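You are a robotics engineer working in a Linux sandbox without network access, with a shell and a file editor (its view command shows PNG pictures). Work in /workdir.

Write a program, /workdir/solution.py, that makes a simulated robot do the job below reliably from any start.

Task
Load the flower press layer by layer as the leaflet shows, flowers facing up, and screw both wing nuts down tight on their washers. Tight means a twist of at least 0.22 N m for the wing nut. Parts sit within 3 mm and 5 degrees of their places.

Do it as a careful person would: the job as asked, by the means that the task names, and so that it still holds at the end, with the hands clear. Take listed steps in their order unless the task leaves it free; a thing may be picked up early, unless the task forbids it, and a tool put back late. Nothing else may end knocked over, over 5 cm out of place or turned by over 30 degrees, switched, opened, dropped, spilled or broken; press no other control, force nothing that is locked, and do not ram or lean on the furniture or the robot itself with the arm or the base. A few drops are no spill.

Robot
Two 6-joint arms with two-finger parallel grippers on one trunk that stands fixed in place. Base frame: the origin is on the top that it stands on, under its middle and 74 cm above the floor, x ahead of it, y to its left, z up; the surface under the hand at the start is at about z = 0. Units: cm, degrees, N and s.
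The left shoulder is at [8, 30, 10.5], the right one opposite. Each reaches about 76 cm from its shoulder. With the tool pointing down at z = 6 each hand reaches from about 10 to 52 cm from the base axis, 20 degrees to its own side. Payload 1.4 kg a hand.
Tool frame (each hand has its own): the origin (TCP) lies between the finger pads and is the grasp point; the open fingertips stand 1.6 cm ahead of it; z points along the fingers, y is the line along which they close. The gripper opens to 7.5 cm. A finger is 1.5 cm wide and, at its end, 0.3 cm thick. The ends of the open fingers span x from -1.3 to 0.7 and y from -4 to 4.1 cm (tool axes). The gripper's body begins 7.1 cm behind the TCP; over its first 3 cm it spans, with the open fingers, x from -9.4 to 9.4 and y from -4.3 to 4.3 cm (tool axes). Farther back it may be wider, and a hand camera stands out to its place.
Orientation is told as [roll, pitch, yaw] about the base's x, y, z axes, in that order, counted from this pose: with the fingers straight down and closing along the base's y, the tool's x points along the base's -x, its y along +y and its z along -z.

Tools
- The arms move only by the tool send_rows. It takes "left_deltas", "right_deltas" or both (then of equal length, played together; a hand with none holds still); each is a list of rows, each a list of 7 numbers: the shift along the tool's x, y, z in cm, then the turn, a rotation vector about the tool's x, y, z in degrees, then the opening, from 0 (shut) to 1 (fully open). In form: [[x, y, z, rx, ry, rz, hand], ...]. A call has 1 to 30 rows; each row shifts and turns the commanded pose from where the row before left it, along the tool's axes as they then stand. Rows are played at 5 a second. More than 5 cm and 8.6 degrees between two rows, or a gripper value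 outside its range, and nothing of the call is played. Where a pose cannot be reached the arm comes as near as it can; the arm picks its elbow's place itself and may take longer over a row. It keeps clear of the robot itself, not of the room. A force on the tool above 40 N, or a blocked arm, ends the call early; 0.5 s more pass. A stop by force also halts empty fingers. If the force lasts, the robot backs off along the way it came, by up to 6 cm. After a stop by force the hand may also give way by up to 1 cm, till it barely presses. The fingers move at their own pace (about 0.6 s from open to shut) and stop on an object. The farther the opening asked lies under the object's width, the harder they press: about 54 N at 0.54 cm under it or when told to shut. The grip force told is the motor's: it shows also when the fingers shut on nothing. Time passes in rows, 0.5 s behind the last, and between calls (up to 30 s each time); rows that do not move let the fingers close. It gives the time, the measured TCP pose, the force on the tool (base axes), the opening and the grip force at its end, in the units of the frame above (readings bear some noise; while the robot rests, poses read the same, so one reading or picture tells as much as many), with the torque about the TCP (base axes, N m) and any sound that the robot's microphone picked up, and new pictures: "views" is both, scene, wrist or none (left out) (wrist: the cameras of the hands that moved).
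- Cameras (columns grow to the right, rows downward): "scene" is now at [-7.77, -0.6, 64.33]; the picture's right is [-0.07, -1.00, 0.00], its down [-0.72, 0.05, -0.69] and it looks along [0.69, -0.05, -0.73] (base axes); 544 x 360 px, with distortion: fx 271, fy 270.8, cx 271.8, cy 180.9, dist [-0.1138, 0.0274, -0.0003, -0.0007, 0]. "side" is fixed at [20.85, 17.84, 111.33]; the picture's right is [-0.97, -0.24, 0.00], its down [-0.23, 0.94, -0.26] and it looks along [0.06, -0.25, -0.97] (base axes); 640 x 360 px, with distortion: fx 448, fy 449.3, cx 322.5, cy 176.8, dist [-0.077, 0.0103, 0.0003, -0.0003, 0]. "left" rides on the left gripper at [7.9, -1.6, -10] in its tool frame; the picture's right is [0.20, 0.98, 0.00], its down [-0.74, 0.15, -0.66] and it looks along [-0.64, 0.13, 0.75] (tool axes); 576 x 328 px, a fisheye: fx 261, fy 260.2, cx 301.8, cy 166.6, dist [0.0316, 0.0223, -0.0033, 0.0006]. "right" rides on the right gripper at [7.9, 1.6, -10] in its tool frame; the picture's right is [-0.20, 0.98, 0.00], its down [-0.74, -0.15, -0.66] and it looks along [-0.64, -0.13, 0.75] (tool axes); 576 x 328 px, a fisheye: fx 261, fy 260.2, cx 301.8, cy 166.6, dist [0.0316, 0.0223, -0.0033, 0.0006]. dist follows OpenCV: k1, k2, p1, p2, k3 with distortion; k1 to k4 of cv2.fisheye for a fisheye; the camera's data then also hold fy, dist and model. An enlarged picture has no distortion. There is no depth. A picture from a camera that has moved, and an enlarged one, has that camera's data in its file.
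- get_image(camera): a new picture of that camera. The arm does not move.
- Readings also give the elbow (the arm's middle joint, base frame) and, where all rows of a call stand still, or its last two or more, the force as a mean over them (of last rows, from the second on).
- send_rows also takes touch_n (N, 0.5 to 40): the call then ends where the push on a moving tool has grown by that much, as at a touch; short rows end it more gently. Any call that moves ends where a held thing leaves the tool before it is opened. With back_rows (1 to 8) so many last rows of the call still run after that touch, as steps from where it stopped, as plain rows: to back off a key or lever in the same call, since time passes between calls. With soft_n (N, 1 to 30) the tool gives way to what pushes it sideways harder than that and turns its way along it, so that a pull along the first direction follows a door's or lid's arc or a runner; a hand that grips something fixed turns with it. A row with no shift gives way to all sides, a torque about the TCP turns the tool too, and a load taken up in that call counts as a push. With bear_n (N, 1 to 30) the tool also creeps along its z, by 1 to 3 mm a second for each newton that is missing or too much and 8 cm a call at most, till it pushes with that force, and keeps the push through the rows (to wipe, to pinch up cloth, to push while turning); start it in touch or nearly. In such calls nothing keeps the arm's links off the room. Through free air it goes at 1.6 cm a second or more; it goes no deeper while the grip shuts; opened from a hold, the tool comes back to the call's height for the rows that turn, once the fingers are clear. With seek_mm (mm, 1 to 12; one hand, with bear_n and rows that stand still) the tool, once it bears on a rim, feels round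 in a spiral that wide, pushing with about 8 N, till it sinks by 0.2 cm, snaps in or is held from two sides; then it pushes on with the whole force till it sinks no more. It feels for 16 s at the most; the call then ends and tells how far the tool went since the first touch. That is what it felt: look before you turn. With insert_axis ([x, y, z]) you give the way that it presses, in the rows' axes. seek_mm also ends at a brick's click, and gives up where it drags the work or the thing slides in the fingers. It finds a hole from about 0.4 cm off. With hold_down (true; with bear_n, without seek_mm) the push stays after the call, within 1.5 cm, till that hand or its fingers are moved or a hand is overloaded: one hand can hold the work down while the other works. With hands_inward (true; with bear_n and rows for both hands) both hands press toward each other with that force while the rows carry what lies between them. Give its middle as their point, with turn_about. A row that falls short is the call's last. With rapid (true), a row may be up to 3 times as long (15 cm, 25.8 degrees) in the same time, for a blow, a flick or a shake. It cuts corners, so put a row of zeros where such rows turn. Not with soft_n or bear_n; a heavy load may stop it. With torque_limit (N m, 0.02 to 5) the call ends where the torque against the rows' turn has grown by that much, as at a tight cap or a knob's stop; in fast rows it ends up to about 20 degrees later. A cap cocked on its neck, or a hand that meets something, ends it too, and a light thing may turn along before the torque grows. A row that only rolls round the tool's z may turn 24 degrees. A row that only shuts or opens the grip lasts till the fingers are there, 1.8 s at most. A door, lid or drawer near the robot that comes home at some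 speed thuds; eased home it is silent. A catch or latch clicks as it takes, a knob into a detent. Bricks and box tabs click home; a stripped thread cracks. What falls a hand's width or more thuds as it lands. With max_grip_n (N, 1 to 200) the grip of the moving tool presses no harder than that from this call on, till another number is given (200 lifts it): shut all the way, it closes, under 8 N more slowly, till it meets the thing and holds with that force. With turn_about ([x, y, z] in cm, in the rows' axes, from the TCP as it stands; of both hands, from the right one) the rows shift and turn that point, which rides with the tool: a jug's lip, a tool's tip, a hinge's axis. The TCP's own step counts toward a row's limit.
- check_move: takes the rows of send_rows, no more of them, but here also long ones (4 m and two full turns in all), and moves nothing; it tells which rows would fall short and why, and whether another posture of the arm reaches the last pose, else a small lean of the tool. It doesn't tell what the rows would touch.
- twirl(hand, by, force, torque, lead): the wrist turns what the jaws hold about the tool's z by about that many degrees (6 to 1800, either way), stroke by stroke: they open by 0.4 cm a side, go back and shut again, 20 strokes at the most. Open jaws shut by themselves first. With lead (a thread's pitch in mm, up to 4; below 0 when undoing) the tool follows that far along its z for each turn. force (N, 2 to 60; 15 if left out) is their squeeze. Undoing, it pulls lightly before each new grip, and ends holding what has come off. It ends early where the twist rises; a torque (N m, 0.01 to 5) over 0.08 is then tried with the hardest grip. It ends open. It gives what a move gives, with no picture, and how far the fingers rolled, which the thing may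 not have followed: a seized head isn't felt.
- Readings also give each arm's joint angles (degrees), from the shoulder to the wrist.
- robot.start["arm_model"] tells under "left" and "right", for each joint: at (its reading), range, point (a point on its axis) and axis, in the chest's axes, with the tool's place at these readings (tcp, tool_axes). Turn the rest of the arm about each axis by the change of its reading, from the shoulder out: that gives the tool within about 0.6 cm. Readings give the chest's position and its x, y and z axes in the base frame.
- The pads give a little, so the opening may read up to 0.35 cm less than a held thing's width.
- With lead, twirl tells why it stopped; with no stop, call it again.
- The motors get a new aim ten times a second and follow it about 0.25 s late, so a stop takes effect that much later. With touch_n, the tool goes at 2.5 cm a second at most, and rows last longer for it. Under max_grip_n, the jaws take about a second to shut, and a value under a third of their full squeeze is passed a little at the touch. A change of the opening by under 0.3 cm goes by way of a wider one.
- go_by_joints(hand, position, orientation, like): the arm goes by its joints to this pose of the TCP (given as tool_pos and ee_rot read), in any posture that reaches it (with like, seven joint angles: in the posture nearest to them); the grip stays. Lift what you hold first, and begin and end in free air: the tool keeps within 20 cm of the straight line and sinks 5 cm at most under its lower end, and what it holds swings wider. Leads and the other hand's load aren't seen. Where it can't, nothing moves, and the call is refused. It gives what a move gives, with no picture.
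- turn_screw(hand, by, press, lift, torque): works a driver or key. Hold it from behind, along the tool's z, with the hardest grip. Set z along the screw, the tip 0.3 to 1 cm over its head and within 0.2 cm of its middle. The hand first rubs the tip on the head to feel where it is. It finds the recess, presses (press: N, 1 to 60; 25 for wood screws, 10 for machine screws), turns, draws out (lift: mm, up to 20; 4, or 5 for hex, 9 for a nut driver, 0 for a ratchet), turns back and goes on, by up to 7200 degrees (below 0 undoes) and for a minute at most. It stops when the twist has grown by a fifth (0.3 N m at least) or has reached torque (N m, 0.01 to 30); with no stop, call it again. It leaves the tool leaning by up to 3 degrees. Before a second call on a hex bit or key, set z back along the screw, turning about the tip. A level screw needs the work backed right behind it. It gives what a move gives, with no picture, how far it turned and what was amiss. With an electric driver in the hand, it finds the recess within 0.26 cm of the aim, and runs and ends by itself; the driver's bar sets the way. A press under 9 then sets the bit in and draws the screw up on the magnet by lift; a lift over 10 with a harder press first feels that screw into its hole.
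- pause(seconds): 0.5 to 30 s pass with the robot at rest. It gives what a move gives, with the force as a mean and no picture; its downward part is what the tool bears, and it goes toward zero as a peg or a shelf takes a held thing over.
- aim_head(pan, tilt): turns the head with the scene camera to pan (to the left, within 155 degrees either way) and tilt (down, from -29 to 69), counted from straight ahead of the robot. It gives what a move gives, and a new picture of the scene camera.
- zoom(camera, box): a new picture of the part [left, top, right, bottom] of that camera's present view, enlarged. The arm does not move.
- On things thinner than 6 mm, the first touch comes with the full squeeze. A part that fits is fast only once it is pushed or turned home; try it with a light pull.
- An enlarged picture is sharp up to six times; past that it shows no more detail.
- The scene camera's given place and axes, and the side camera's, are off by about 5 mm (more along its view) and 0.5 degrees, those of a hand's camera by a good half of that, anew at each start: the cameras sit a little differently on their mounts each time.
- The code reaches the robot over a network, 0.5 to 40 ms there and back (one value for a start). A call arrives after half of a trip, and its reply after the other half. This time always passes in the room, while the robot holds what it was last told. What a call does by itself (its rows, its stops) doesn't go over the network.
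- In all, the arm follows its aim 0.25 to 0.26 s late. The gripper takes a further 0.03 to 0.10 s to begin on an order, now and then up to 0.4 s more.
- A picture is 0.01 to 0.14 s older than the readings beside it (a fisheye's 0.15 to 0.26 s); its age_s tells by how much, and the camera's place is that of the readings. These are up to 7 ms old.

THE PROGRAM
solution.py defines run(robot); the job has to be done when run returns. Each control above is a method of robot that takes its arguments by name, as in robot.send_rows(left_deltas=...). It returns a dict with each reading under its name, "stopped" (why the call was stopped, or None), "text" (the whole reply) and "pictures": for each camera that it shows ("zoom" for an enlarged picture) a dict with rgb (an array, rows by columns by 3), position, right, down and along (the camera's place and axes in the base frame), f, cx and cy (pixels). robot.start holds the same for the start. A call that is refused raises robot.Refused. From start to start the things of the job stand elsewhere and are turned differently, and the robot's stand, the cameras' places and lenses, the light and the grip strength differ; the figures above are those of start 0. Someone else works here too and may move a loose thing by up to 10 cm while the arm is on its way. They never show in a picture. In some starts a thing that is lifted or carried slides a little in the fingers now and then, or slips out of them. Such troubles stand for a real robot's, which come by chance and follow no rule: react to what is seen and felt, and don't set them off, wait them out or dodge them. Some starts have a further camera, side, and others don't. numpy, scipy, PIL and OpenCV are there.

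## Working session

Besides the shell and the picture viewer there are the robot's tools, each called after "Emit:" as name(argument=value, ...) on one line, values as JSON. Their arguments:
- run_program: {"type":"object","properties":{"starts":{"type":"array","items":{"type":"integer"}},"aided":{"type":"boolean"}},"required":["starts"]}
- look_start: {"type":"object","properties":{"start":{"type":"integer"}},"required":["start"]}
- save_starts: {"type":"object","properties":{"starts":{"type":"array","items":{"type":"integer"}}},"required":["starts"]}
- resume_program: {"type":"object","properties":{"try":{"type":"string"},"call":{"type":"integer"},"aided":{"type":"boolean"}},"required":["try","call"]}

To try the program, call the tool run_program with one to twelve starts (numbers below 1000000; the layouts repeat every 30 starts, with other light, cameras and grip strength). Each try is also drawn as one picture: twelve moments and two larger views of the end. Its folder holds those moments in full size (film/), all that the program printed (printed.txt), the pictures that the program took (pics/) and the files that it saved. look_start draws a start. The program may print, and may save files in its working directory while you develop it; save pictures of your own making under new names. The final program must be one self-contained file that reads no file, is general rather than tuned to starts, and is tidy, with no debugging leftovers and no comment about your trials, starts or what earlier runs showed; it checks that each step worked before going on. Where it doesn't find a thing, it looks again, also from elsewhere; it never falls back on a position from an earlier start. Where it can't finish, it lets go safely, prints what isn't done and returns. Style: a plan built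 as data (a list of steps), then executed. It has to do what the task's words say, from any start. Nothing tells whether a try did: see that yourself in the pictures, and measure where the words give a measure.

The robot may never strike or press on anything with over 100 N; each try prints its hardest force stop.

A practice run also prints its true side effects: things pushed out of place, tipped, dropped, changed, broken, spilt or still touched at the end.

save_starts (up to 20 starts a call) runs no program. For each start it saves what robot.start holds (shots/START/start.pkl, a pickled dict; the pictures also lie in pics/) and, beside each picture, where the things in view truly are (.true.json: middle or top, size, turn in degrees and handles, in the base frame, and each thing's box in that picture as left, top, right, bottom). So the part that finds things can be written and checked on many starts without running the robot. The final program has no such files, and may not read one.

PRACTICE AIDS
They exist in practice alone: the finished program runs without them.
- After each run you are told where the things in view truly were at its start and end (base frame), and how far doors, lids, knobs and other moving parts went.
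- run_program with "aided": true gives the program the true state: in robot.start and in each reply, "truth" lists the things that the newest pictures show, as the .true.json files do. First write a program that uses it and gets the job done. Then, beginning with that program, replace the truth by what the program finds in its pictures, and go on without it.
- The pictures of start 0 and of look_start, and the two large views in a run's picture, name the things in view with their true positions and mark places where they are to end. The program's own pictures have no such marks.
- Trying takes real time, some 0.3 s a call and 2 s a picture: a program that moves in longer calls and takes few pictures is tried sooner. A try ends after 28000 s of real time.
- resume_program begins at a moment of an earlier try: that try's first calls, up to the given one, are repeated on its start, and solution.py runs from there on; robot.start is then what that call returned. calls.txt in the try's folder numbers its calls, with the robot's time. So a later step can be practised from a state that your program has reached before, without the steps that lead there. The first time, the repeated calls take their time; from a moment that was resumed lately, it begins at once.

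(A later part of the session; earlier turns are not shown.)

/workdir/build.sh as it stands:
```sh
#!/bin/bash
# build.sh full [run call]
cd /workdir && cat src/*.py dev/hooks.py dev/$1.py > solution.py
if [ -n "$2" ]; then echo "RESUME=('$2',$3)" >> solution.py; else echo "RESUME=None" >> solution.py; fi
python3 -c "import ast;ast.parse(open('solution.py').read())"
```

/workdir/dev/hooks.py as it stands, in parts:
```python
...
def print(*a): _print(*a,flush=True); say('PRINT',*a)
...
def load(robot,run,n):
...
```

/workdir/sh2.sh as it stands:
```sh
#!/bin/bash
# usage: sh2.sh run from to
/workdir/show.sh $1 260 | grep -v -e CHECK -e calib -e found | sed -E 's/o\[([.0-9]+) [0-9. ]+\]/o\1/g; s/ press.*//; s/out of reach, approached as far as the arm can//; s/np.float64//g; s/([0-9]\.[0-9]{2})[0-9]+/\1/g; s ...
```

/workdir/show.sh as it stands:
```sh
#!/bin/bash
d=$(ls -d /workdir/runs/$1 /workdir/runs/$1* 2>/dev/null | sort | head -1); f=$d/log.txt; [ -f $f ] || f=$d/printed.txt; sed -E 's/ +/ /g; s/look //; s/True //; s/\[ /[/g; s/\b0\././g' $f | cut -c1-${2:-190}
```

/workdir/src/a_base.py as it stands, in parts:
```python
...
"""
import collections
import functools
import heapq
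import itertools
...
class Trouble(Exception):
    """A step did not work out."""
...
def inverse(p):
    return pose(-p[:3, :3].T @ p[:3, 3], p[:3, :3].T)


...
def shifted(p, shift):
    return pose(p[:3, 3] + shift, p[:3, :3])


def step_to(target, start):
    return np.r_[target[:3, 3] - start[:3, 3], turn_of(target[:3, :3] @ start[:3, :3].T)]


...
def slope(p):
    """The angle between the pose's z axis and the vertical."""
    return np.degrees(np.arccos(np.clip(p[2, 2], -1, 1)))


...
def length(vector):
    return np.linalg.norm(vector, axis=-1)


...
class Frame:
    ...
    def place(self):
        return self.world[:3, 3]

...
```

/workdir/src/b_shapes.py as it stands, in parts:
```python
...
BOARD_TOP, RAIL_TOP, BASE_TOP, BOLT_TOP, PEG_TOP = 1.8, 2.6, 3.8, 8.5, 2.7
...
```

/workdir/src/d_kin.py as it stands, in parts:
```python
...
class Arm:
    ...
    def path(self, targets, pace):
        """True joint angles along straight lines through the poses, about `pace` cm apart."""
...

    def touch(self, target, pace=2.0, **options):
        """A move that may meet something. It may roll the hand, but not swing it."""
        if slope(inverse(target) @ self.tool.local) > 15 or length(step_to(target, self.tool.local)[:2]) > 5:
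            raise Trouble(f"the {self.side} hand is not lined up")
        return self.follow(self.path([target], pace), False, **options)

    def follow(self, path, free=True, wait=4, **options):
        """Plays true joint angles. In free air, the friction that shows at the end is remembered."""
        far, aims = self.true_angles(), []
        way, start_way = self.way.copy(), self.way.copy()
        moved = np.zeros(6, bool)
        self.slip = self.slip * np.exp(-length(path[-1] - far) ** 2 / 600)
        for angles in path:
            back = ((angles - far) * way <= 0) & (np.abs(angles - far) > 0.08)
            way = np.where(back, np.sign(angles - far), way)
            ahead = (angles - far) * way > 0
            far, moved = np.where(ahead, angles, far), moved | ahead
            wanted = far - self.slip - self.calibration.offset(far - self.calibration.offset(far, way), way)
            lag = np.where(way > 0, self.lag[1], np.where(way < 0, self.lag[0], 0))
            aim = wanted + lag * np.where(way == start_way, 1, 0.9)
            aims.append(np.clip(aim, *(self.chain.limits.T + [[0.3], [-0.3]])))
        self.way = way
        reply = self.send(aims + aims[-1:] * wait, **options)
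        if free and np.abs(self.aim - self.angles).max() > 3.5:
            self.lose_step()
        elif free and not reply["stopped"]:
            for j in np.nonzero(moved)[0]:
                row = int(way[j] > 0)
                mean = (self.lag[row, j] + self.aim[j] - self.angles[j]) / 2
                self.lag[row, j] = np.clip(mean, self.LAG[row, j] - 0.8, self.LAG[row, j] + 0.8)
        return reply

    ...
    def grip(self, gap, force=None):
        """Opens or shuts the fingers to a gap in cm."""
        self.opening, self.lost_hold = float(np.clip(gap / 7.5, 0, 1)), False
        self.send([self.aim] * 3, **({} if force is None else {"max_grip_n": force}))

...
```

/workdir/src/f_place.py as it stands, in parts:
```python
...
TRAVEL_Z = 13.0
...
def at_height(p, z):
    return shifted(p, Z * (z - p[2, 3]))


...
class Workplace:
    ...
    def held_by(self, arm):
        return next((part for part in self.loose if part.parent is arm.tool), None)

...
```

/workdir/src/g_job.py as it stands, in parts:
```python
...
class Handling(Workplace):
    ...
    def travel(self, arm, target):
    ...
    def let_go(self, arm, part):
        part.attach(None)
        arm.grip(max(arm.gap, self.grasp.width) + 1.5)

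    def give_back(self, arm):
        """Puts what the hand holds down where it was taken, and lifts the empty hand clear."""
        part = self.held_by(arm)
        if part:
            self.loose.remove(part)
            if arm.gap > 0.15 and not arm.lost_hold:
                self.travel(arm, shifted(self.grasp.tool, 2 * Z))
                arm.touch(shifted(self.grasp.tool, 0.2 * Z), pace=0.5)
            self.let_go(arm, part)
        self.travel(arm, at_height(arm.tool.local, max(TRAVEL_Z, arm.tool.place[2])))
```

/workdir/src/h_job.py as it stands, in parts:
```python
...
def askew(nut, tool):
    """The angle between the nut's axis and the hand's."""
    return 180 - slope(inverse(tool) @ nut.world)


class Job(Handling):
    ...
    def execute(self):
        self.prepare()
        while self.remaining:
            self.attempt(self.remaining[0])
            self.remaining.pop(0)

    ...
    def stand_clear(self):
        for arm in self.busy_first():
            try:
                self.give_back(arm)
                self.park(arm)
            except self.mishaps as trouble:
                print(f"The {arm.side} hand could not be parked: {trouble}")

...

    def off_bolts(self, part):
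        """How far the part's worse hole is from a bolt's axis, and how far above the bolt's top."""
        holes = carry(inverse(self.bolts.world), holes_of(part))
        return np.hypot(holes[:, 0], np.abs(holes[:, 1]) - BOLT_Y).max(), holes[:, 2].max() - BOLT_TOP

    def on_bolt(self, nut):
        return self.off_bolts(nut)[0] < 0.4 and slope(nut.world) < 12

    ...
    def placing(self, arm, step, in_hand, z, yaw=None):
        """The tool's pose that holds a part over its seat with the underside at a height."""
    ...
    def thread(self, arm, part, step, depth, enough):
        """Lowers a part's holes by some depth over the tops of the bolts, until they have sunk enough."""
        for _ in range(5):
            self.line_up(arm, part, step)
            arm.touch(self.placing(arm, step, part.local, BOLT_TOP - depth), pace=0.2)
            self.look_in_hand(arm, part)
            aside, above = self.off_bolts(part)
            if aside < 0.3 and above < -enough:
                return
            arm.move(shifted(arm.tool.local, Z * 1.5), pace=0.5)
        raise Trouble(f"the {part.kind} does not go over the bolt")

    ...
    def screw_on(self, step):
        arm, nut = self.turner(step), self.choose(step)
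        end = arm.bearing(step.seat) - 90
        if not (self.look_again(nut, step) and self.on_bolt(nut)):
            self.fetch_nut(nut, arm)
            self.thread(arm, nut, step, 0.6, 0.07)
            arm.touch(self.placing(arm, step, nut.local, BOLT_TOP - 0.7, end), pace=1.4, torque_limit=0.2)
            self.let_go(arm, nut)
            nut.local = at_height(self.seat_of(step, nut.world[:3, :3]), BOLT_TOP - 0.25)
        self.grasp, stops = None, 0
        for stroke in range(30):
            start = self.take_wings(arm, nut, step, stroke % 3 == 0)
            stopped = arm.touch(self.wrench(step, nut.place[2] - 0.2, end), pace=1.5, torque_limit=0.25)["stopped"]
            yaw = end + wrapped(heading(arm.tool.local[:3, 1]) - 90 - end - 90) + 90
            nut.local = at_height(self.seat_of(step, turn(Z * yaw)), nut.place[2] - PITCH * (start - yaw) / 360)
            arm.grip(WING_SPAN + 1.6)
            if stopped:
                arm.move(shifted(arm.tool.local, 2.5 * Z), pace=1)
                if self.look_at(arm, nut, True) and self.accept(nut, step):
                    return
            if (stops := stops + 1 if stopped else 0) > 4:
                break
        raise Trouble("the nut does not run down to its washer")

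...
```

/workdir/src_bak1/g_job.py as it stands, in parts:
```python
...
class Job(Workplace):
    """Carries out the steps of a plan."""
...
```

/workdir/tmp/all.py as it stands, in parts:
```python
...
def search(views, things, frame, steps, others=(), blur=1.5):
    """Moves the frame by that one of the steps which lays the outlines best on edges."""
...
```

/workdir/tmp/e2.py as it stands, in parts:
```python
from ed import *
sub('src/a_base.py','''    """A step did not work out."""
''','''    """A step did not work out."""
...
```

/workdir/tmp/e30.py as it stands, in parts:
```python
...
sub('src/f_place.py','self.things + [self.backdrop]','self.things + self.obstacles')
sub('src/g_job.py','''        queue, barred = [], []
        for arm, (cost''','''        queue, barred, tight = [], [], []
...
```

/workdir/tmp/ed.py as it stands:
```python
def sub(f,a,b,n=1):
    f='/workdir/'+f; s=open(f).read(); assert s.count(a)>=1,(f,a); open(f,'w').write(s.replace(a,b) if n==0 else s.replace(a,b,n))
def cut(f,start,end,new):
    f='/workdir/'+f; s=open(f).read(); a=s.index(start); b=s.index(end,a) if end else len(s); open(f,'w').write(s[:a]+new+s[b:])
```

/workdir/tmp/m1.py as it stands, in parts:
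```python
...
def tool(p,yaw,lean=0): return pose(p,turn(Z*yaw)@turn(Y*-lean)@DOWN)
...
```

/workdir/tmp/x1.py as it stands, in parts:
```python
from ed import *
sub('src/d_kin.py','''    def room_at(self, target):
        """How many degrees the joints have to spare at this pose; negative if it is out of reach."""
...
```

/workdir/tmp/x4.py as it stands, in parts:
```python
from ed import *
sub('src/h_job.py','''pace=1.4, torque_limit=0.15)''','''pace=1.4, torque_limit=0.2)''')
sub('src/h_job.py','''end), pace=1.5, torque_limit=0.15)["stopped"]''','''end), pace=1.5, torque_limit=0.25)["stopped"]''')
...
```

View /workdir/tmp/s.png

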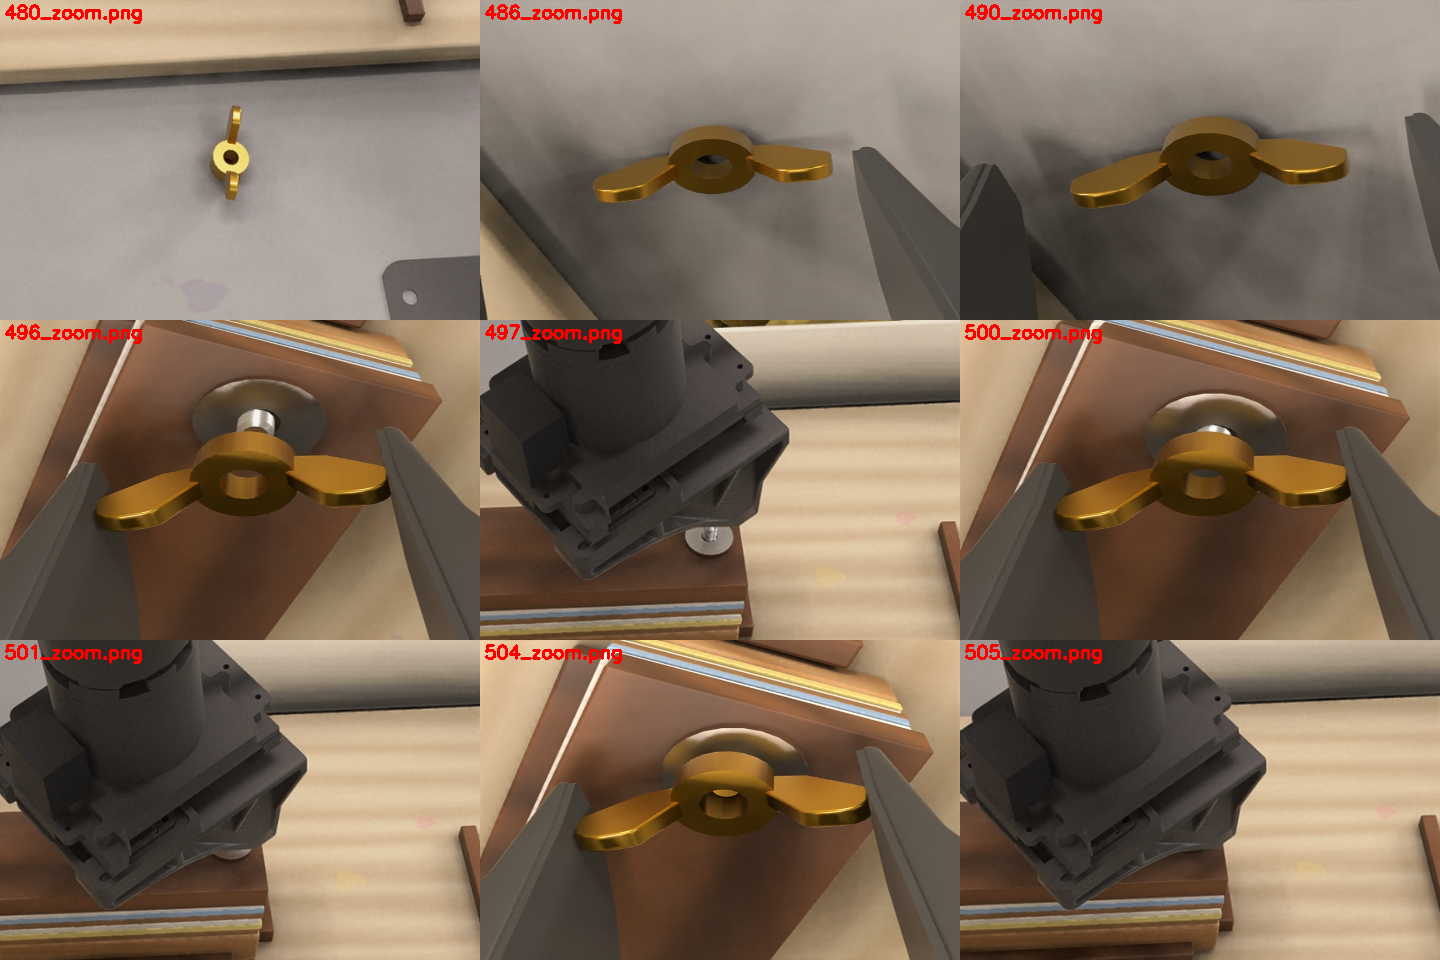

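```bash
cd /workdir && python3 - <<'EOF'
import glob,re,numpy as np
out=[]
for f in sorted(glob.glob('runs/03[357]_*/log.txt')):
    L=open(f).read().split('\n'); step=''; ask=None
    for i,l in enumerate(L):
        if ' STEP ' in l: step=l
        if 'screw_on' not in step: continue
        m=re.search(r'askew ([\d.]+)',l)
        if m: ask=float(m.group(1))
        if '  mv' in l and i>0 and ' look ' in L[i-1] and i+1<len(L) and ' look ' in L[i+1]:
            b=lambda s:[float(x) for x in re.search(r'bolt \[([^\]]*)\]',s).group(1).split()] if re.search(r'bolt \[([^\]]*)\]',s) else None
            p,q=b(L[i-1]),b(L[i+1])
            if p and q and p[0]<1:
                e=re.search(r'err \[([^\]]*)\]',L[i+1]); e=float(e.group(1).split()[2]) if e else 9
                out.append((f[5:17],p[0],q[0],q[1],q[1]-e,ask,'True' in L[i+1]))
a=np.array([o[1:6] for o in out]); print(len(a)); print('pct meas above',np.percentile(a[:,2],[0,10,50,90,100]),'true',np.percentile(a[:,3],[0,10,50,90,100]),'ask',np.percentile(a[:,4],[50,75,90,100]))
for o in out:
    if o[3]>-0.15 or o[2]>0.2 or not o[6]: print(o[0],np.round(o[1:6],2),o[6])
print([ (o[0],o[5]) for o in out if o[5]>5])
EOF
```

```text
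100
pct meas above [-0.27 -0.22 -0.14  0.08  0.11] true [-0.28 -0.18 -0.18  0.03  0.03] ask [0.75   1.0225 4.991  5.25  ]
033_start0/l [ 0.    0.07 -0.14 -0.18  1.73] True
033_start52/ [ 0.05  0.01 -0.11 -0.18  1.  ] True
035_start32/ [ 0.04  0.13 -0.13 -0.18  0.45] True
035_start34/ [ 0.02  0.13 -0.08 -0.18  0.42] True
035_start35/ [ 0.04  0.13 -0.12 -0.18  0.33] True
035_start40/ [ 0.04  0.01 -0.13 -0.17  1.76] True
035_start41/ [ 0.03  0.05 -0.11 -0.17  0.92] True
035_start41/ [ 0.05  0.03 -0.14 -0.18  2.06] True
035_start45/ [ 0.06  0.05 -0.14 -0.18  0.8 ] True
035_start79/ [ 0.03  0.11 -0.13 -0.18  0.39] True
035_start79/ [0.15 0.09 0.09 0.02 0.75] True
035_start79/ [0.06 0.15 0.09 0.03 0.75] True
035_start79/ [0.06 0.02 0.1  0.02 0.75] True
035_start79/ [0.02 0.2  0.11 0.03 0.75] True
035_start79/ [0.06 0.19 0.08 0.02 0.75] True
035_start79/ [0.06 0.07 0.08 0.03 4.99] True
035_start79/ [0.05 0.04 0.08 0.03 4.99] True
035_start79/ [0.07 0.12 0.09 0.02 4.99] True
035_start79/ [0.08 0.13 0.09 0.03 4.99] True
035_start79/ [0.05 0.08 0.08 0.02 4.99] True
035_start79/ [0.05 0.04 0.09 0.02 0.51] True
035_start79/ [0.02 0.07 0.08 0.03 0.51] True
035_start79/ [0.04 0.04 0.07 0.02 0.51] True
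035_start79/ [0.01 0.12 0.09 0.03 0.51] True
035_start79/ [0.03 0.16 0.1  0.03 0.51] True
035_start79/ [0.05 0.08 0.07 0.03 5.  ] True
035_start79/ [0.14 0.12 0.07 0.02 5.  ] True
035_start79/ [0.11 0.05 0.07 0.02 5.  ] True
035_start79/ [0.06 0.02 0.08 0.03 5.  ] True
035_start79/ [0.   0.06 0.07 0.02 5.  ] True
035_start79/ [0.03 0.13 0.05 0.02 0.33] True
035_start79/ [0.05 0.18 0.06 0.02 0.33] True
035_start79/ [0.02 0.2  0.07 0.03 0.33] True
035_start79/ [0.04 0.15 0.06 0.02 0.33] True
035_start79/ [0.04 0.13 0.07 0.03 0.33] True
035_start79/ [0.05 0.04 0.05 0.02 5.25] True
035_start79/ [0.02 0.06 0.06 0.02 5.25] True
035_start79/ [0.05 0.04 0.06 0.03 5.25] True
035_start79/ [0.03 0.07 0.05 0.02 5.25] True
035_start79/ [0.06 0.09 0.05 0.02 5.25] True
035_start79/ [0.02 0.11 0.05 0.02 0.94] True
035_start79/ [0.05 0.22 0.06 0.02 0.94] True
035_start79/ [0.05 0.16 0.04 0.02 0.94] True
035_start79/ [0.03 0.06 0.06 0.02 0.94] True
035_start79/ [0.05 0.2  0.07 0.03 0.94] True
037_start199 [ 0.02  0.15 -0.11 -0.28  0.14] True
037_start30/ [ 0.01  0.12 -0.14 -0.18  1.33] True
037_start33/ [ 0.06  0.14 -0.1  -0.17  0.93] True
037_start47/ [ 0.07  0.23 -0.11 -0.18  0.37] True
037_start53/ [ 0.05  0.08 -0.11 -0.18  0.78] True
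037_start58/ [0.28 0.32 0.   0.02 0.47] True
[('035_start79/', 5.25), ('035_start79/', 5.25), ('035_start79/', 5.25), ('035_start79/', 5.25), ('035_start79/', 5.25)]
```

```bash
cd /workdir/tmp && python3 - <<'EOF'
from ed import *
cut('src/d_kin.py','    def touch(self, target','    def follow(','''    def touch(self, *targets, pace=2.0, **options):
        """A move that may meet something. It may roll the hand, but not swing it."""
        for start, end in zip((self.tool.local, *targets), targets):
            if slope(inverse(end) @ start) > 15 or length(step_to(end, start)[:2]) > 5:
                raise Trouble(f"the {self.side} hand is not lined up")
        return self.follow(self.path(targets, pace), False, **options)

''')
sub('src/h_job.py','''            self.thread(arm, nut, step, 0.6, 0.07)
            arm.touch(self.placing(arm, step, nut.local, BOLT_TOP - 0.7, end), pace=1.4, torque_limit=0.2)
''','''            self.thread(arm, nut, step, 0.6, 0.03)
            half_turn = [self.placing(arm, step, nut.local, BOLT_TOP - 0.7 + left / 360, end + left) for left in (135, 90, 45, 0)]
            arm.touch(*half_turn, pace=1.4, torque_limit=0.2)
'''.replace('            half_turn = [self.placing(arm, step, nut.local, BOLT_TOP - 0.7 + left / 360, end + left) for left in (135, 90, 45, 0)]','            half_turn = [self.placing(arm, step, nut.local, BOLT_TOP - 0.7 + left / 360, end + left)\n                         for left in (135, 90, 45, 0)]'))
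sub('src/h_job.py','if aside < 0.3 and above < -enough:','if aside < 0.4 and above < -enough:')
# move off_bolts next to give_back's class
s=open('/workdir/src/h_job.py').read()
a=s.index('    def off_bolts(self, part):'); b=s.index('    def on_bolt(self, nut):')
blk=s[a:b]; open('/workdir/src/h_job.py','w').write(s[:a]+s[b:])
cut('src/g_job.py','    def give_back(self, arm):',None,blk+'''    def caught(self, part):
        """Whether a nut has sunk onto a bolt, so that it would lift the press with it."""
        aside, above = self.off_bolts(part)
        return part.kind == "nut" and aside < 0.6 and above < 0

    def put_back(self, arm):
        """Takes the hand back to where it picked a part up."""
        for _ in range(3):
            with contextlib.suppress(Trouble):
                self.travel(arm, shifted(self.grasp.tool, 2 * Z))
                return arm.touch(shifted(self.grasp.tool, 0.2 * Z), pace=0.5)

    def give_back(self, arm):
        """Lets go of what the hand holds, where it was taken unless it is caught, and lifts the empty hand clear."""
        part = self.held_by(arm)
        if part:
            self.loose.remove(part)
            if arm.gap > 0.15 and not arm.lost_hold and not self.caught(part):
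                self.put_back(arm)
            self.let_go(arm, part)
        elif arm.opening == 0:
            arm.grip(arm.gap + 1.5)
        self.travel(arm, at_height(arm.tool.local, max(TRAVEL_Z, arm.tool.place[2])))
''')
sub('src/a_base.py','import collections\n','import collections\nimport contextlib\n')
EOF
cd .. && grep -n "\.touch(" src/*.py; sed -n '/def screw_on/,/def tighten/p' src/h_job.py
```

```text
src/g_job.py:209:        arm.touch(shifted(tool, -0.3 * touching * Z), pace=0.5)
src/g_job.py:211:            arm.touch(shifted(tool, -0.3 * touching * Z))
src/g_job.py:249:            arm.touch(target, pace=0.5)
src/g_job.py:276:                return arm.touch(shifted(self.grasp.tool, 0.2 * Z), pace=0.5)
src/h_job.py:148:            arm.touch(self.placing(arm, step, part.local, BOLT_TOP - depth), pace=0.2)
src/h_job.py:186:        arm.touch(self.placing(arm, step, part.local, lowest()), pace=0.4)
src/h_job.py:249:        arm.touch(shifted(rest, -0.2 * Z) @ inverse(nut.local), pace=0.3)
src/h_job.py:324:            arm.touch(*half_turn, pace=1.4, torque_limit=0.2)
src/h_job.py:330:            stopped = arm.touch(self.wrench(step, nut.place[2] - 0.2, end), pace=1.5, torque_limit=0.25)["stopped"]
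src/h_job.py:351:                twists.append(arm.touch(self.wrench(step, nut.place[2], yaw))[arm.side + "_torque"][2])
    def screw_on(self, step):
        arm, nut = self.turner(step), self.choose(step)
        end = arm.bearing(step.seat) - 90
        if not (self.look_again(nut, step) and self.on_bolt(nut)):
            self.fetch_nut(nut, arm)
            self.thread(arm, nut, step, 0.6, 0.03)
            half_turn = [self.placing(arm, step, nut.local, BOLT_TOP - 0.7 + left / 360, end + left)
                         for left in (135, 90, 45, 0)]
            arm.touch(*half_turn, pace=1.4, torque_limit=0.2)
            self.let_go(arm, nut)
            nut.local = at_height(self.seat_of(step, nut.world[:3, :3]), BOLT_TOP - 0.25)
        self.grasp, stops = None, 0
        for stroke in range(30):
            start = self.take_wings(arm, nut, step, stroke % 3 == 0)
            stopped = arm.touch(self.wrench(step, nut.place[2] - 0.2, end), pace=1.5, torque_limit=0.25)["stopped"]
            yaw = end + wrapped(heading(arm.tool.local[:3, 1]) - 90 - end - 90) + 90
            nut.local = at_height(self.seat_of(step, turn(Z * yaw)), nut.place[2] - PITCH * (start - yaw) / 360)
            arm.grip(WING_SPAN + 1.6)
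            if stopped:
                arm.move(shifted(arm.tool.local, 2.5 * Z), pace=1)
                if self.look_at(arm, nut, True) and self.accept(nut, step):
                    return
            if (stops := stops + 1 if stopped else 0) > 4:
                break
        raise Trouble("the nut does not run down to its washer")

    def tighten(self, step):
```

```bash
cd /workdir && sed -n '/def off_bolts/,$p' src/g_job.py && cat > dev/askew.py <<'EOF'
_no=Job.nut_options
def _no2(s,nut,turner):
    for arm,hold,there in _no(s,nut,turner):
        a=askew(nut,hold.tool)
        yield arm,hold._replace(cost=hold.cost-(6 if 8.5<a<=12 and hold.width>3.7 and arm is turner else 0)),there
Job.nut_options=_no2
_th=Job.thread; N=[0]
def _th2(s,arm,part,*a):
    _th(s,arm,part,*a)
    if part.kind=='nut':
        N[0]+=1; print('threaded, askew',round(askew(part,arm.tool.local),1),s.off_bolts(part))
        if N[0]==2: raise Trouble('forced')
Job.thread=_th2
def run(robot):
    job,_=load(robot,*RESUME); Job.prepare=lambda s:None
    try:
        job.execute(); print('DONE',ROB.n,round(time.time()-T0))
    except (Trouble, robot.Refused) as trouble:
        print(f"Stopped: {trouble}. Not done:", len(job.remaining))
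    except Exception: print(traceback.format_exc())
    finally:
        job.stand_clear()
EOF
grep STEP runs/037_start30/log.txt | tail -5; grep STEP runs/037_start75/log.txt | tail -5
```

```text
    def off_bolts(self, part):
        """How far the part's worse hole is from a bolt's axis, and how far above the bolt's top."""
        holes = carry(inverse(self.bolts.world), holes_of(part))
        return np.hypot(holes[:, 0], np.abs(holes[:, 1]) - BOLT_Y).max(), holes[:, 2].max() - BOLT_TOP

    def caught(self, part):
        """Whether a nut has sunk onto a bolt, so that it would lift the press with it."""
        aside, above = self.off_bolts(part)
        return part.kind == "nut" and aside < 0.6 and above < 0

    def put_back(self, arm):
        """Takes the hand back to where it picked a part up."""
        for _ in range(3):
            with contextlib.suppress(Trouble):
                self.travel(arm, shifted(self.grasp.tool, 2 * Z))
                return arm.touch(shifted(self.grasp.tool, 0.2 * Z), pace=0.5)

    def give_back(self, arm):
        """Lets go of what the hand holds, where it was taken unless it is caught, and lifts the empty hand clear."""
        part = self.held_by(arm)
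        if part:
            self.loose.remove(part)
            if arm.gap > 0.15 and not arm.lost_hold and not self.caught(part):
                self.put_back(arm)
            self.let_go(arm, part)
        elif arm.opening == 0:
            arm.grip(arm.gap + 1.5)
        self.travel(arm, at_height(arm.tool.local, max(TRAVEL_Z, arm.tool.place[2])))
[375] STEP lay washer clock 650.9 710.5
[410] STEP screw_on nut clock 650.9 752.2
[538] STEP screw_on nut clock 650.9 1044.1
[672] STEP tighten nut clock 650.9 1357.3
[696] STEP tighten nut clock 650.9 1390.5
[233] STEP lay washer clock 417.0 375.9
[272] STEP screw_on nut clock 422.8 470.3
[410] STEP screw_on nut clock 771.2 475.9
[858] STEP tighten nut clock 1335.9 1406.7
[886] STEP tighten nut clock 1454.0 1415.0
```

```bash
cd /workdir && ./build.sh askew 037_start75 272 && tail -1 solution.py
```

```text
RESUME=('037_start75',272)
```

Emit:
resume_program(try="037_start75", call=272, aided=true)

```text
start 75: the program ran to its end; ended at 1260 s after 384 calls; force stops 0; side effects: none; picture: runs/042_start75/film.png
truly, at the start (base frame, cm): press card middle [30.7, 32.5, 2.8], turned -90.0 degrees; yellow flower sheet middle [38.9, -18.5, 2.8], turned -90.0 degrees; white blotter middle [38.9, 32.5, 2.8], turned -90.0 degrees; press card middle [22.5, -18.5, 2.8], turned -90.0 degrees; blue flower sheet middle [22.5, 32.5, 2.8], turned -90.0 degrees; white blotter middle [47.1, 32.5, 2.8], turned -90.0 degrees; press plate middle [30.7, -18.5, 3.2], turned -90.0 degrees; press washer middle [26.5, 10.0, 2.9], turned -90.0 degrees; press washer middle [26.5, 4.0, 2.9], turned -90.0 degrees; wing nut middle [15.1, 16.1, 1.1], turned 123.0 degrees; wing nut middle [13.3, 2.5, 1.1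], turned -146.0 degrees; flower press leaflet middle [62.8, 36.6, 13.3], turned -90.0 degrees; press base middle [37.5, 7.0, 5.1], turned -90.0 degrees; drawing board middle [34.5, 7.0, 1.5], turned -90.0 degrees; washing basket middle [62.7, -39.0, 3.0], turned -90.0 degrees; blue painting shirt middle [63.3, -40.1, 3.8], its own corners (two of the hem, then the upper outer ends) [[61.0, -43.1, 0.5], [62.0, -37.3, 0.5], [60.1, -30.6, 0.5], [67.6, -45.1, 0.5]], the middle of its top edge [63.7, -36.6, 6.4], 17% lying open
truly, at the end (base frame, cm): press card middle [37.6, 7.0, 4.0], turned -91.0 degrees; yellow flower sheet middle [37.5, 7.1, 4.4], turned -90.0 degrees; white blotter middle [37.5, 6.9, 4.8], turned -91.0 degrees; press card middle [37.5, 7.0, 5.2], turned -91.0 degrees; blue flower sheet middle [37.6, 7.0, 5.6], turned -91.0 degrees; white blotter middle [37.6, 7.0, 6.0], turned -90.0 degrees; press plate middle [37.4, 7.1, 6.8], turned -90.0 degrees; press washer middle [37.5, 14.3, 7.5], turned -91.0 degrees; press washer middle [37.4, -0.3, 7.5], turned -93.0 degrees; wing nut middle [37.6, 14.3, 8.7], turned 102.0 degrees; wing nut middle [37.4, -0.3, 8.7], turned 171.0 degrees; flower press leaflet middle [62.8, 36.6, 13.3], turned -90.0 degrees; washing basket middle [62.7, -39.0, 3.0], turned -90.0 degrees; blue painting shirt middle [63.3, -40.1, 3.8], its own corners (two of the hem, then the upper outer ends) [[61.0, -43.1, 0.5], [62.0, -37.3, 0.5], [60.1, -30.6, 0.5], [67.6, -45.1, 0.5]], the middle of its top edge [63.7, -36.6, 6.4], 17% lying open; yellow painting shirt middle [62.1, -8.9, 3.8], its own corners (two of the hem, then the upper outer ends) [[64.4, -5.9, 0.5], [63.4, -11.7, 0.5], [65.3, -18.4, 0.5], [57.8, -3.9, 0.5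]], the middle of its top edge [61.7, -12.4, 6.4], 18% lying open; washing basket middle [62.7, -10.0, 3.0], turned -90.0 degrees
threaded, askew 3.7 (np.float64(0.05900896043409845), np.float64(-0.16953564152848521))
threaded, askew 2.9 (np.float64(0.1158893780934187), np.float64(-0.2773979508325386))
screw_on nut: forced.
The left nut is tight; the wrist read 0.52 N m.
The right nut is tight; the wrist read 0.57 N m.
DONE 653 2560
```

```bash
cd /workdir && ./sh2.sh 042_start75 272 330 | cut -c1-170 | head -50; grep -c STOPPED runs/042_start75/log.txt; grep -E "STOPPED|TEXT|STEP" runs/042_start75/log.txt | cut -c1-150
```

```text
[275] grasp l [-22.37 9.12 2.25] lean 10 j[64. -21. 144. 56. 80. -83.] w 3.94 gap 5.74 askew 10.61 t 706
[280] l nut o.71 o.9 m0.77 tool [-.35 -.89 .34 .25 .04 -.1] part [-25.46 5.36 1.12] tilt 4.92 bolt err [.62 .7 1.09]
[281] grasp l [-25.19 5.52 3.34] lean 15 j[46. -14. 142. 55. 75. 79.] w 3.94 gap 5.74 askew 10.16 t 727
[286] l nut o.68 o.65 m0.69 tool [-.03 -.31 .2 -.82 .5 -.01] part [-26.16 4.82 .01] tilt 1.08 bolt err [-.14 .13 -.01]
[287] grasp l [-26.03 4.89 2.25] lean 10 j[53. -14. 143. 52. 80. 84.] w 3.94 gap 5.74 askew 8.96 t 745
[291] l nut o.75 m0.84 tool [-.48 .01 .86 .2 1.38 -.01] part [-26.63 4.98 .83] tilt 1.84 bolt err [-.6 .28 .8]
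[292] grasp l [-26.53 5.01 3.07] lean 5 j[59. -17. 142. 55. 85. 90.] w 3.94 gap 5.74 askew 3.56 t 753
[295] grip (0, 30) 3.86 26.1
[300] l nut o.89 m0.8 o.89 tool [-.02 -.03 .04 .09 .19 .05] part [-.06 7.23 9.96] tilt .42 bolt [.08 1.46] err [.03 -.07 .04]
[305] l nut o.91 m0.78 o.87 tool [.02 .02 .01 -.03 -.03 -.07] part [.03 7.26 8.91] tilt .24 bolt [.03 .41] err [.03 -.03 -.02]
[309] l nut o.91 m0.71 o.82 tool [-.01 .01 .03 -.19 -.02 .07] part [-. 7.28 8.33] tilt .53 bolt [.06 -.17] err [-.01 -.02 .01]
[309] PRINT threaded, askew 3.7 ((.05900896043409845), (-.16953564152848521))
[312] grip ((5.43),) 5.48 .0
[317] l nut o.91 m0.77 o.85 tool [-.02 -.09 -.01 .13 -.01 -.06] part [. 7.23 8.24] tilt .35 bolt [.01 -.26] err [-.1 -.08 .02]
[318] grip (0, 200) 3.86 52.8
[321] grip (5.6,) 5.64 .0
[324] grip (0, 200) 3.86 53.0
[327] grip (5.6,) 5.64 .2
[330] grip (0, 200) 3.86 53.4
4
[399] STOPPED send_rows stopped in row 6 (left hand): the torque grew by the amount asked; the commanded pose is now the measured one
[470] STOPPED send_rows stopped in row 22 (right hand): the torque grew by the amount asked; the commanded pose is now the measured one
[492] STOPPED send_rows stopped in row 25 (right hand): the torque grew by the amount asked; the commanded pose is now the measured one
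[579] STOPPED send_rows stopped in row 23 (right hand): the torque grew by the amount asked; the commanded pose is now the measured one
```

```bash
cd /workdir && cat src/*.py > solution.py && python3 -c "import solution" && cp solution.py tmp/final_v2.py && diff tmp/final_v1.py solution.py | grep -c '^[<>]' && tail -12 solution.py
```

```text
49
                return
        raise Trouble("the nut does not get tight")


def run(robot):
    job = Job(robot, make_plan())
    try:
        job.execute()
    except job.mishaps as trouble:
        print(f"Stopped: {trouble}. Not done:", ", ".join(f"{step.action} {step.kind}" for step in job.remaining))
    finally:
        job.stand_clear()
```

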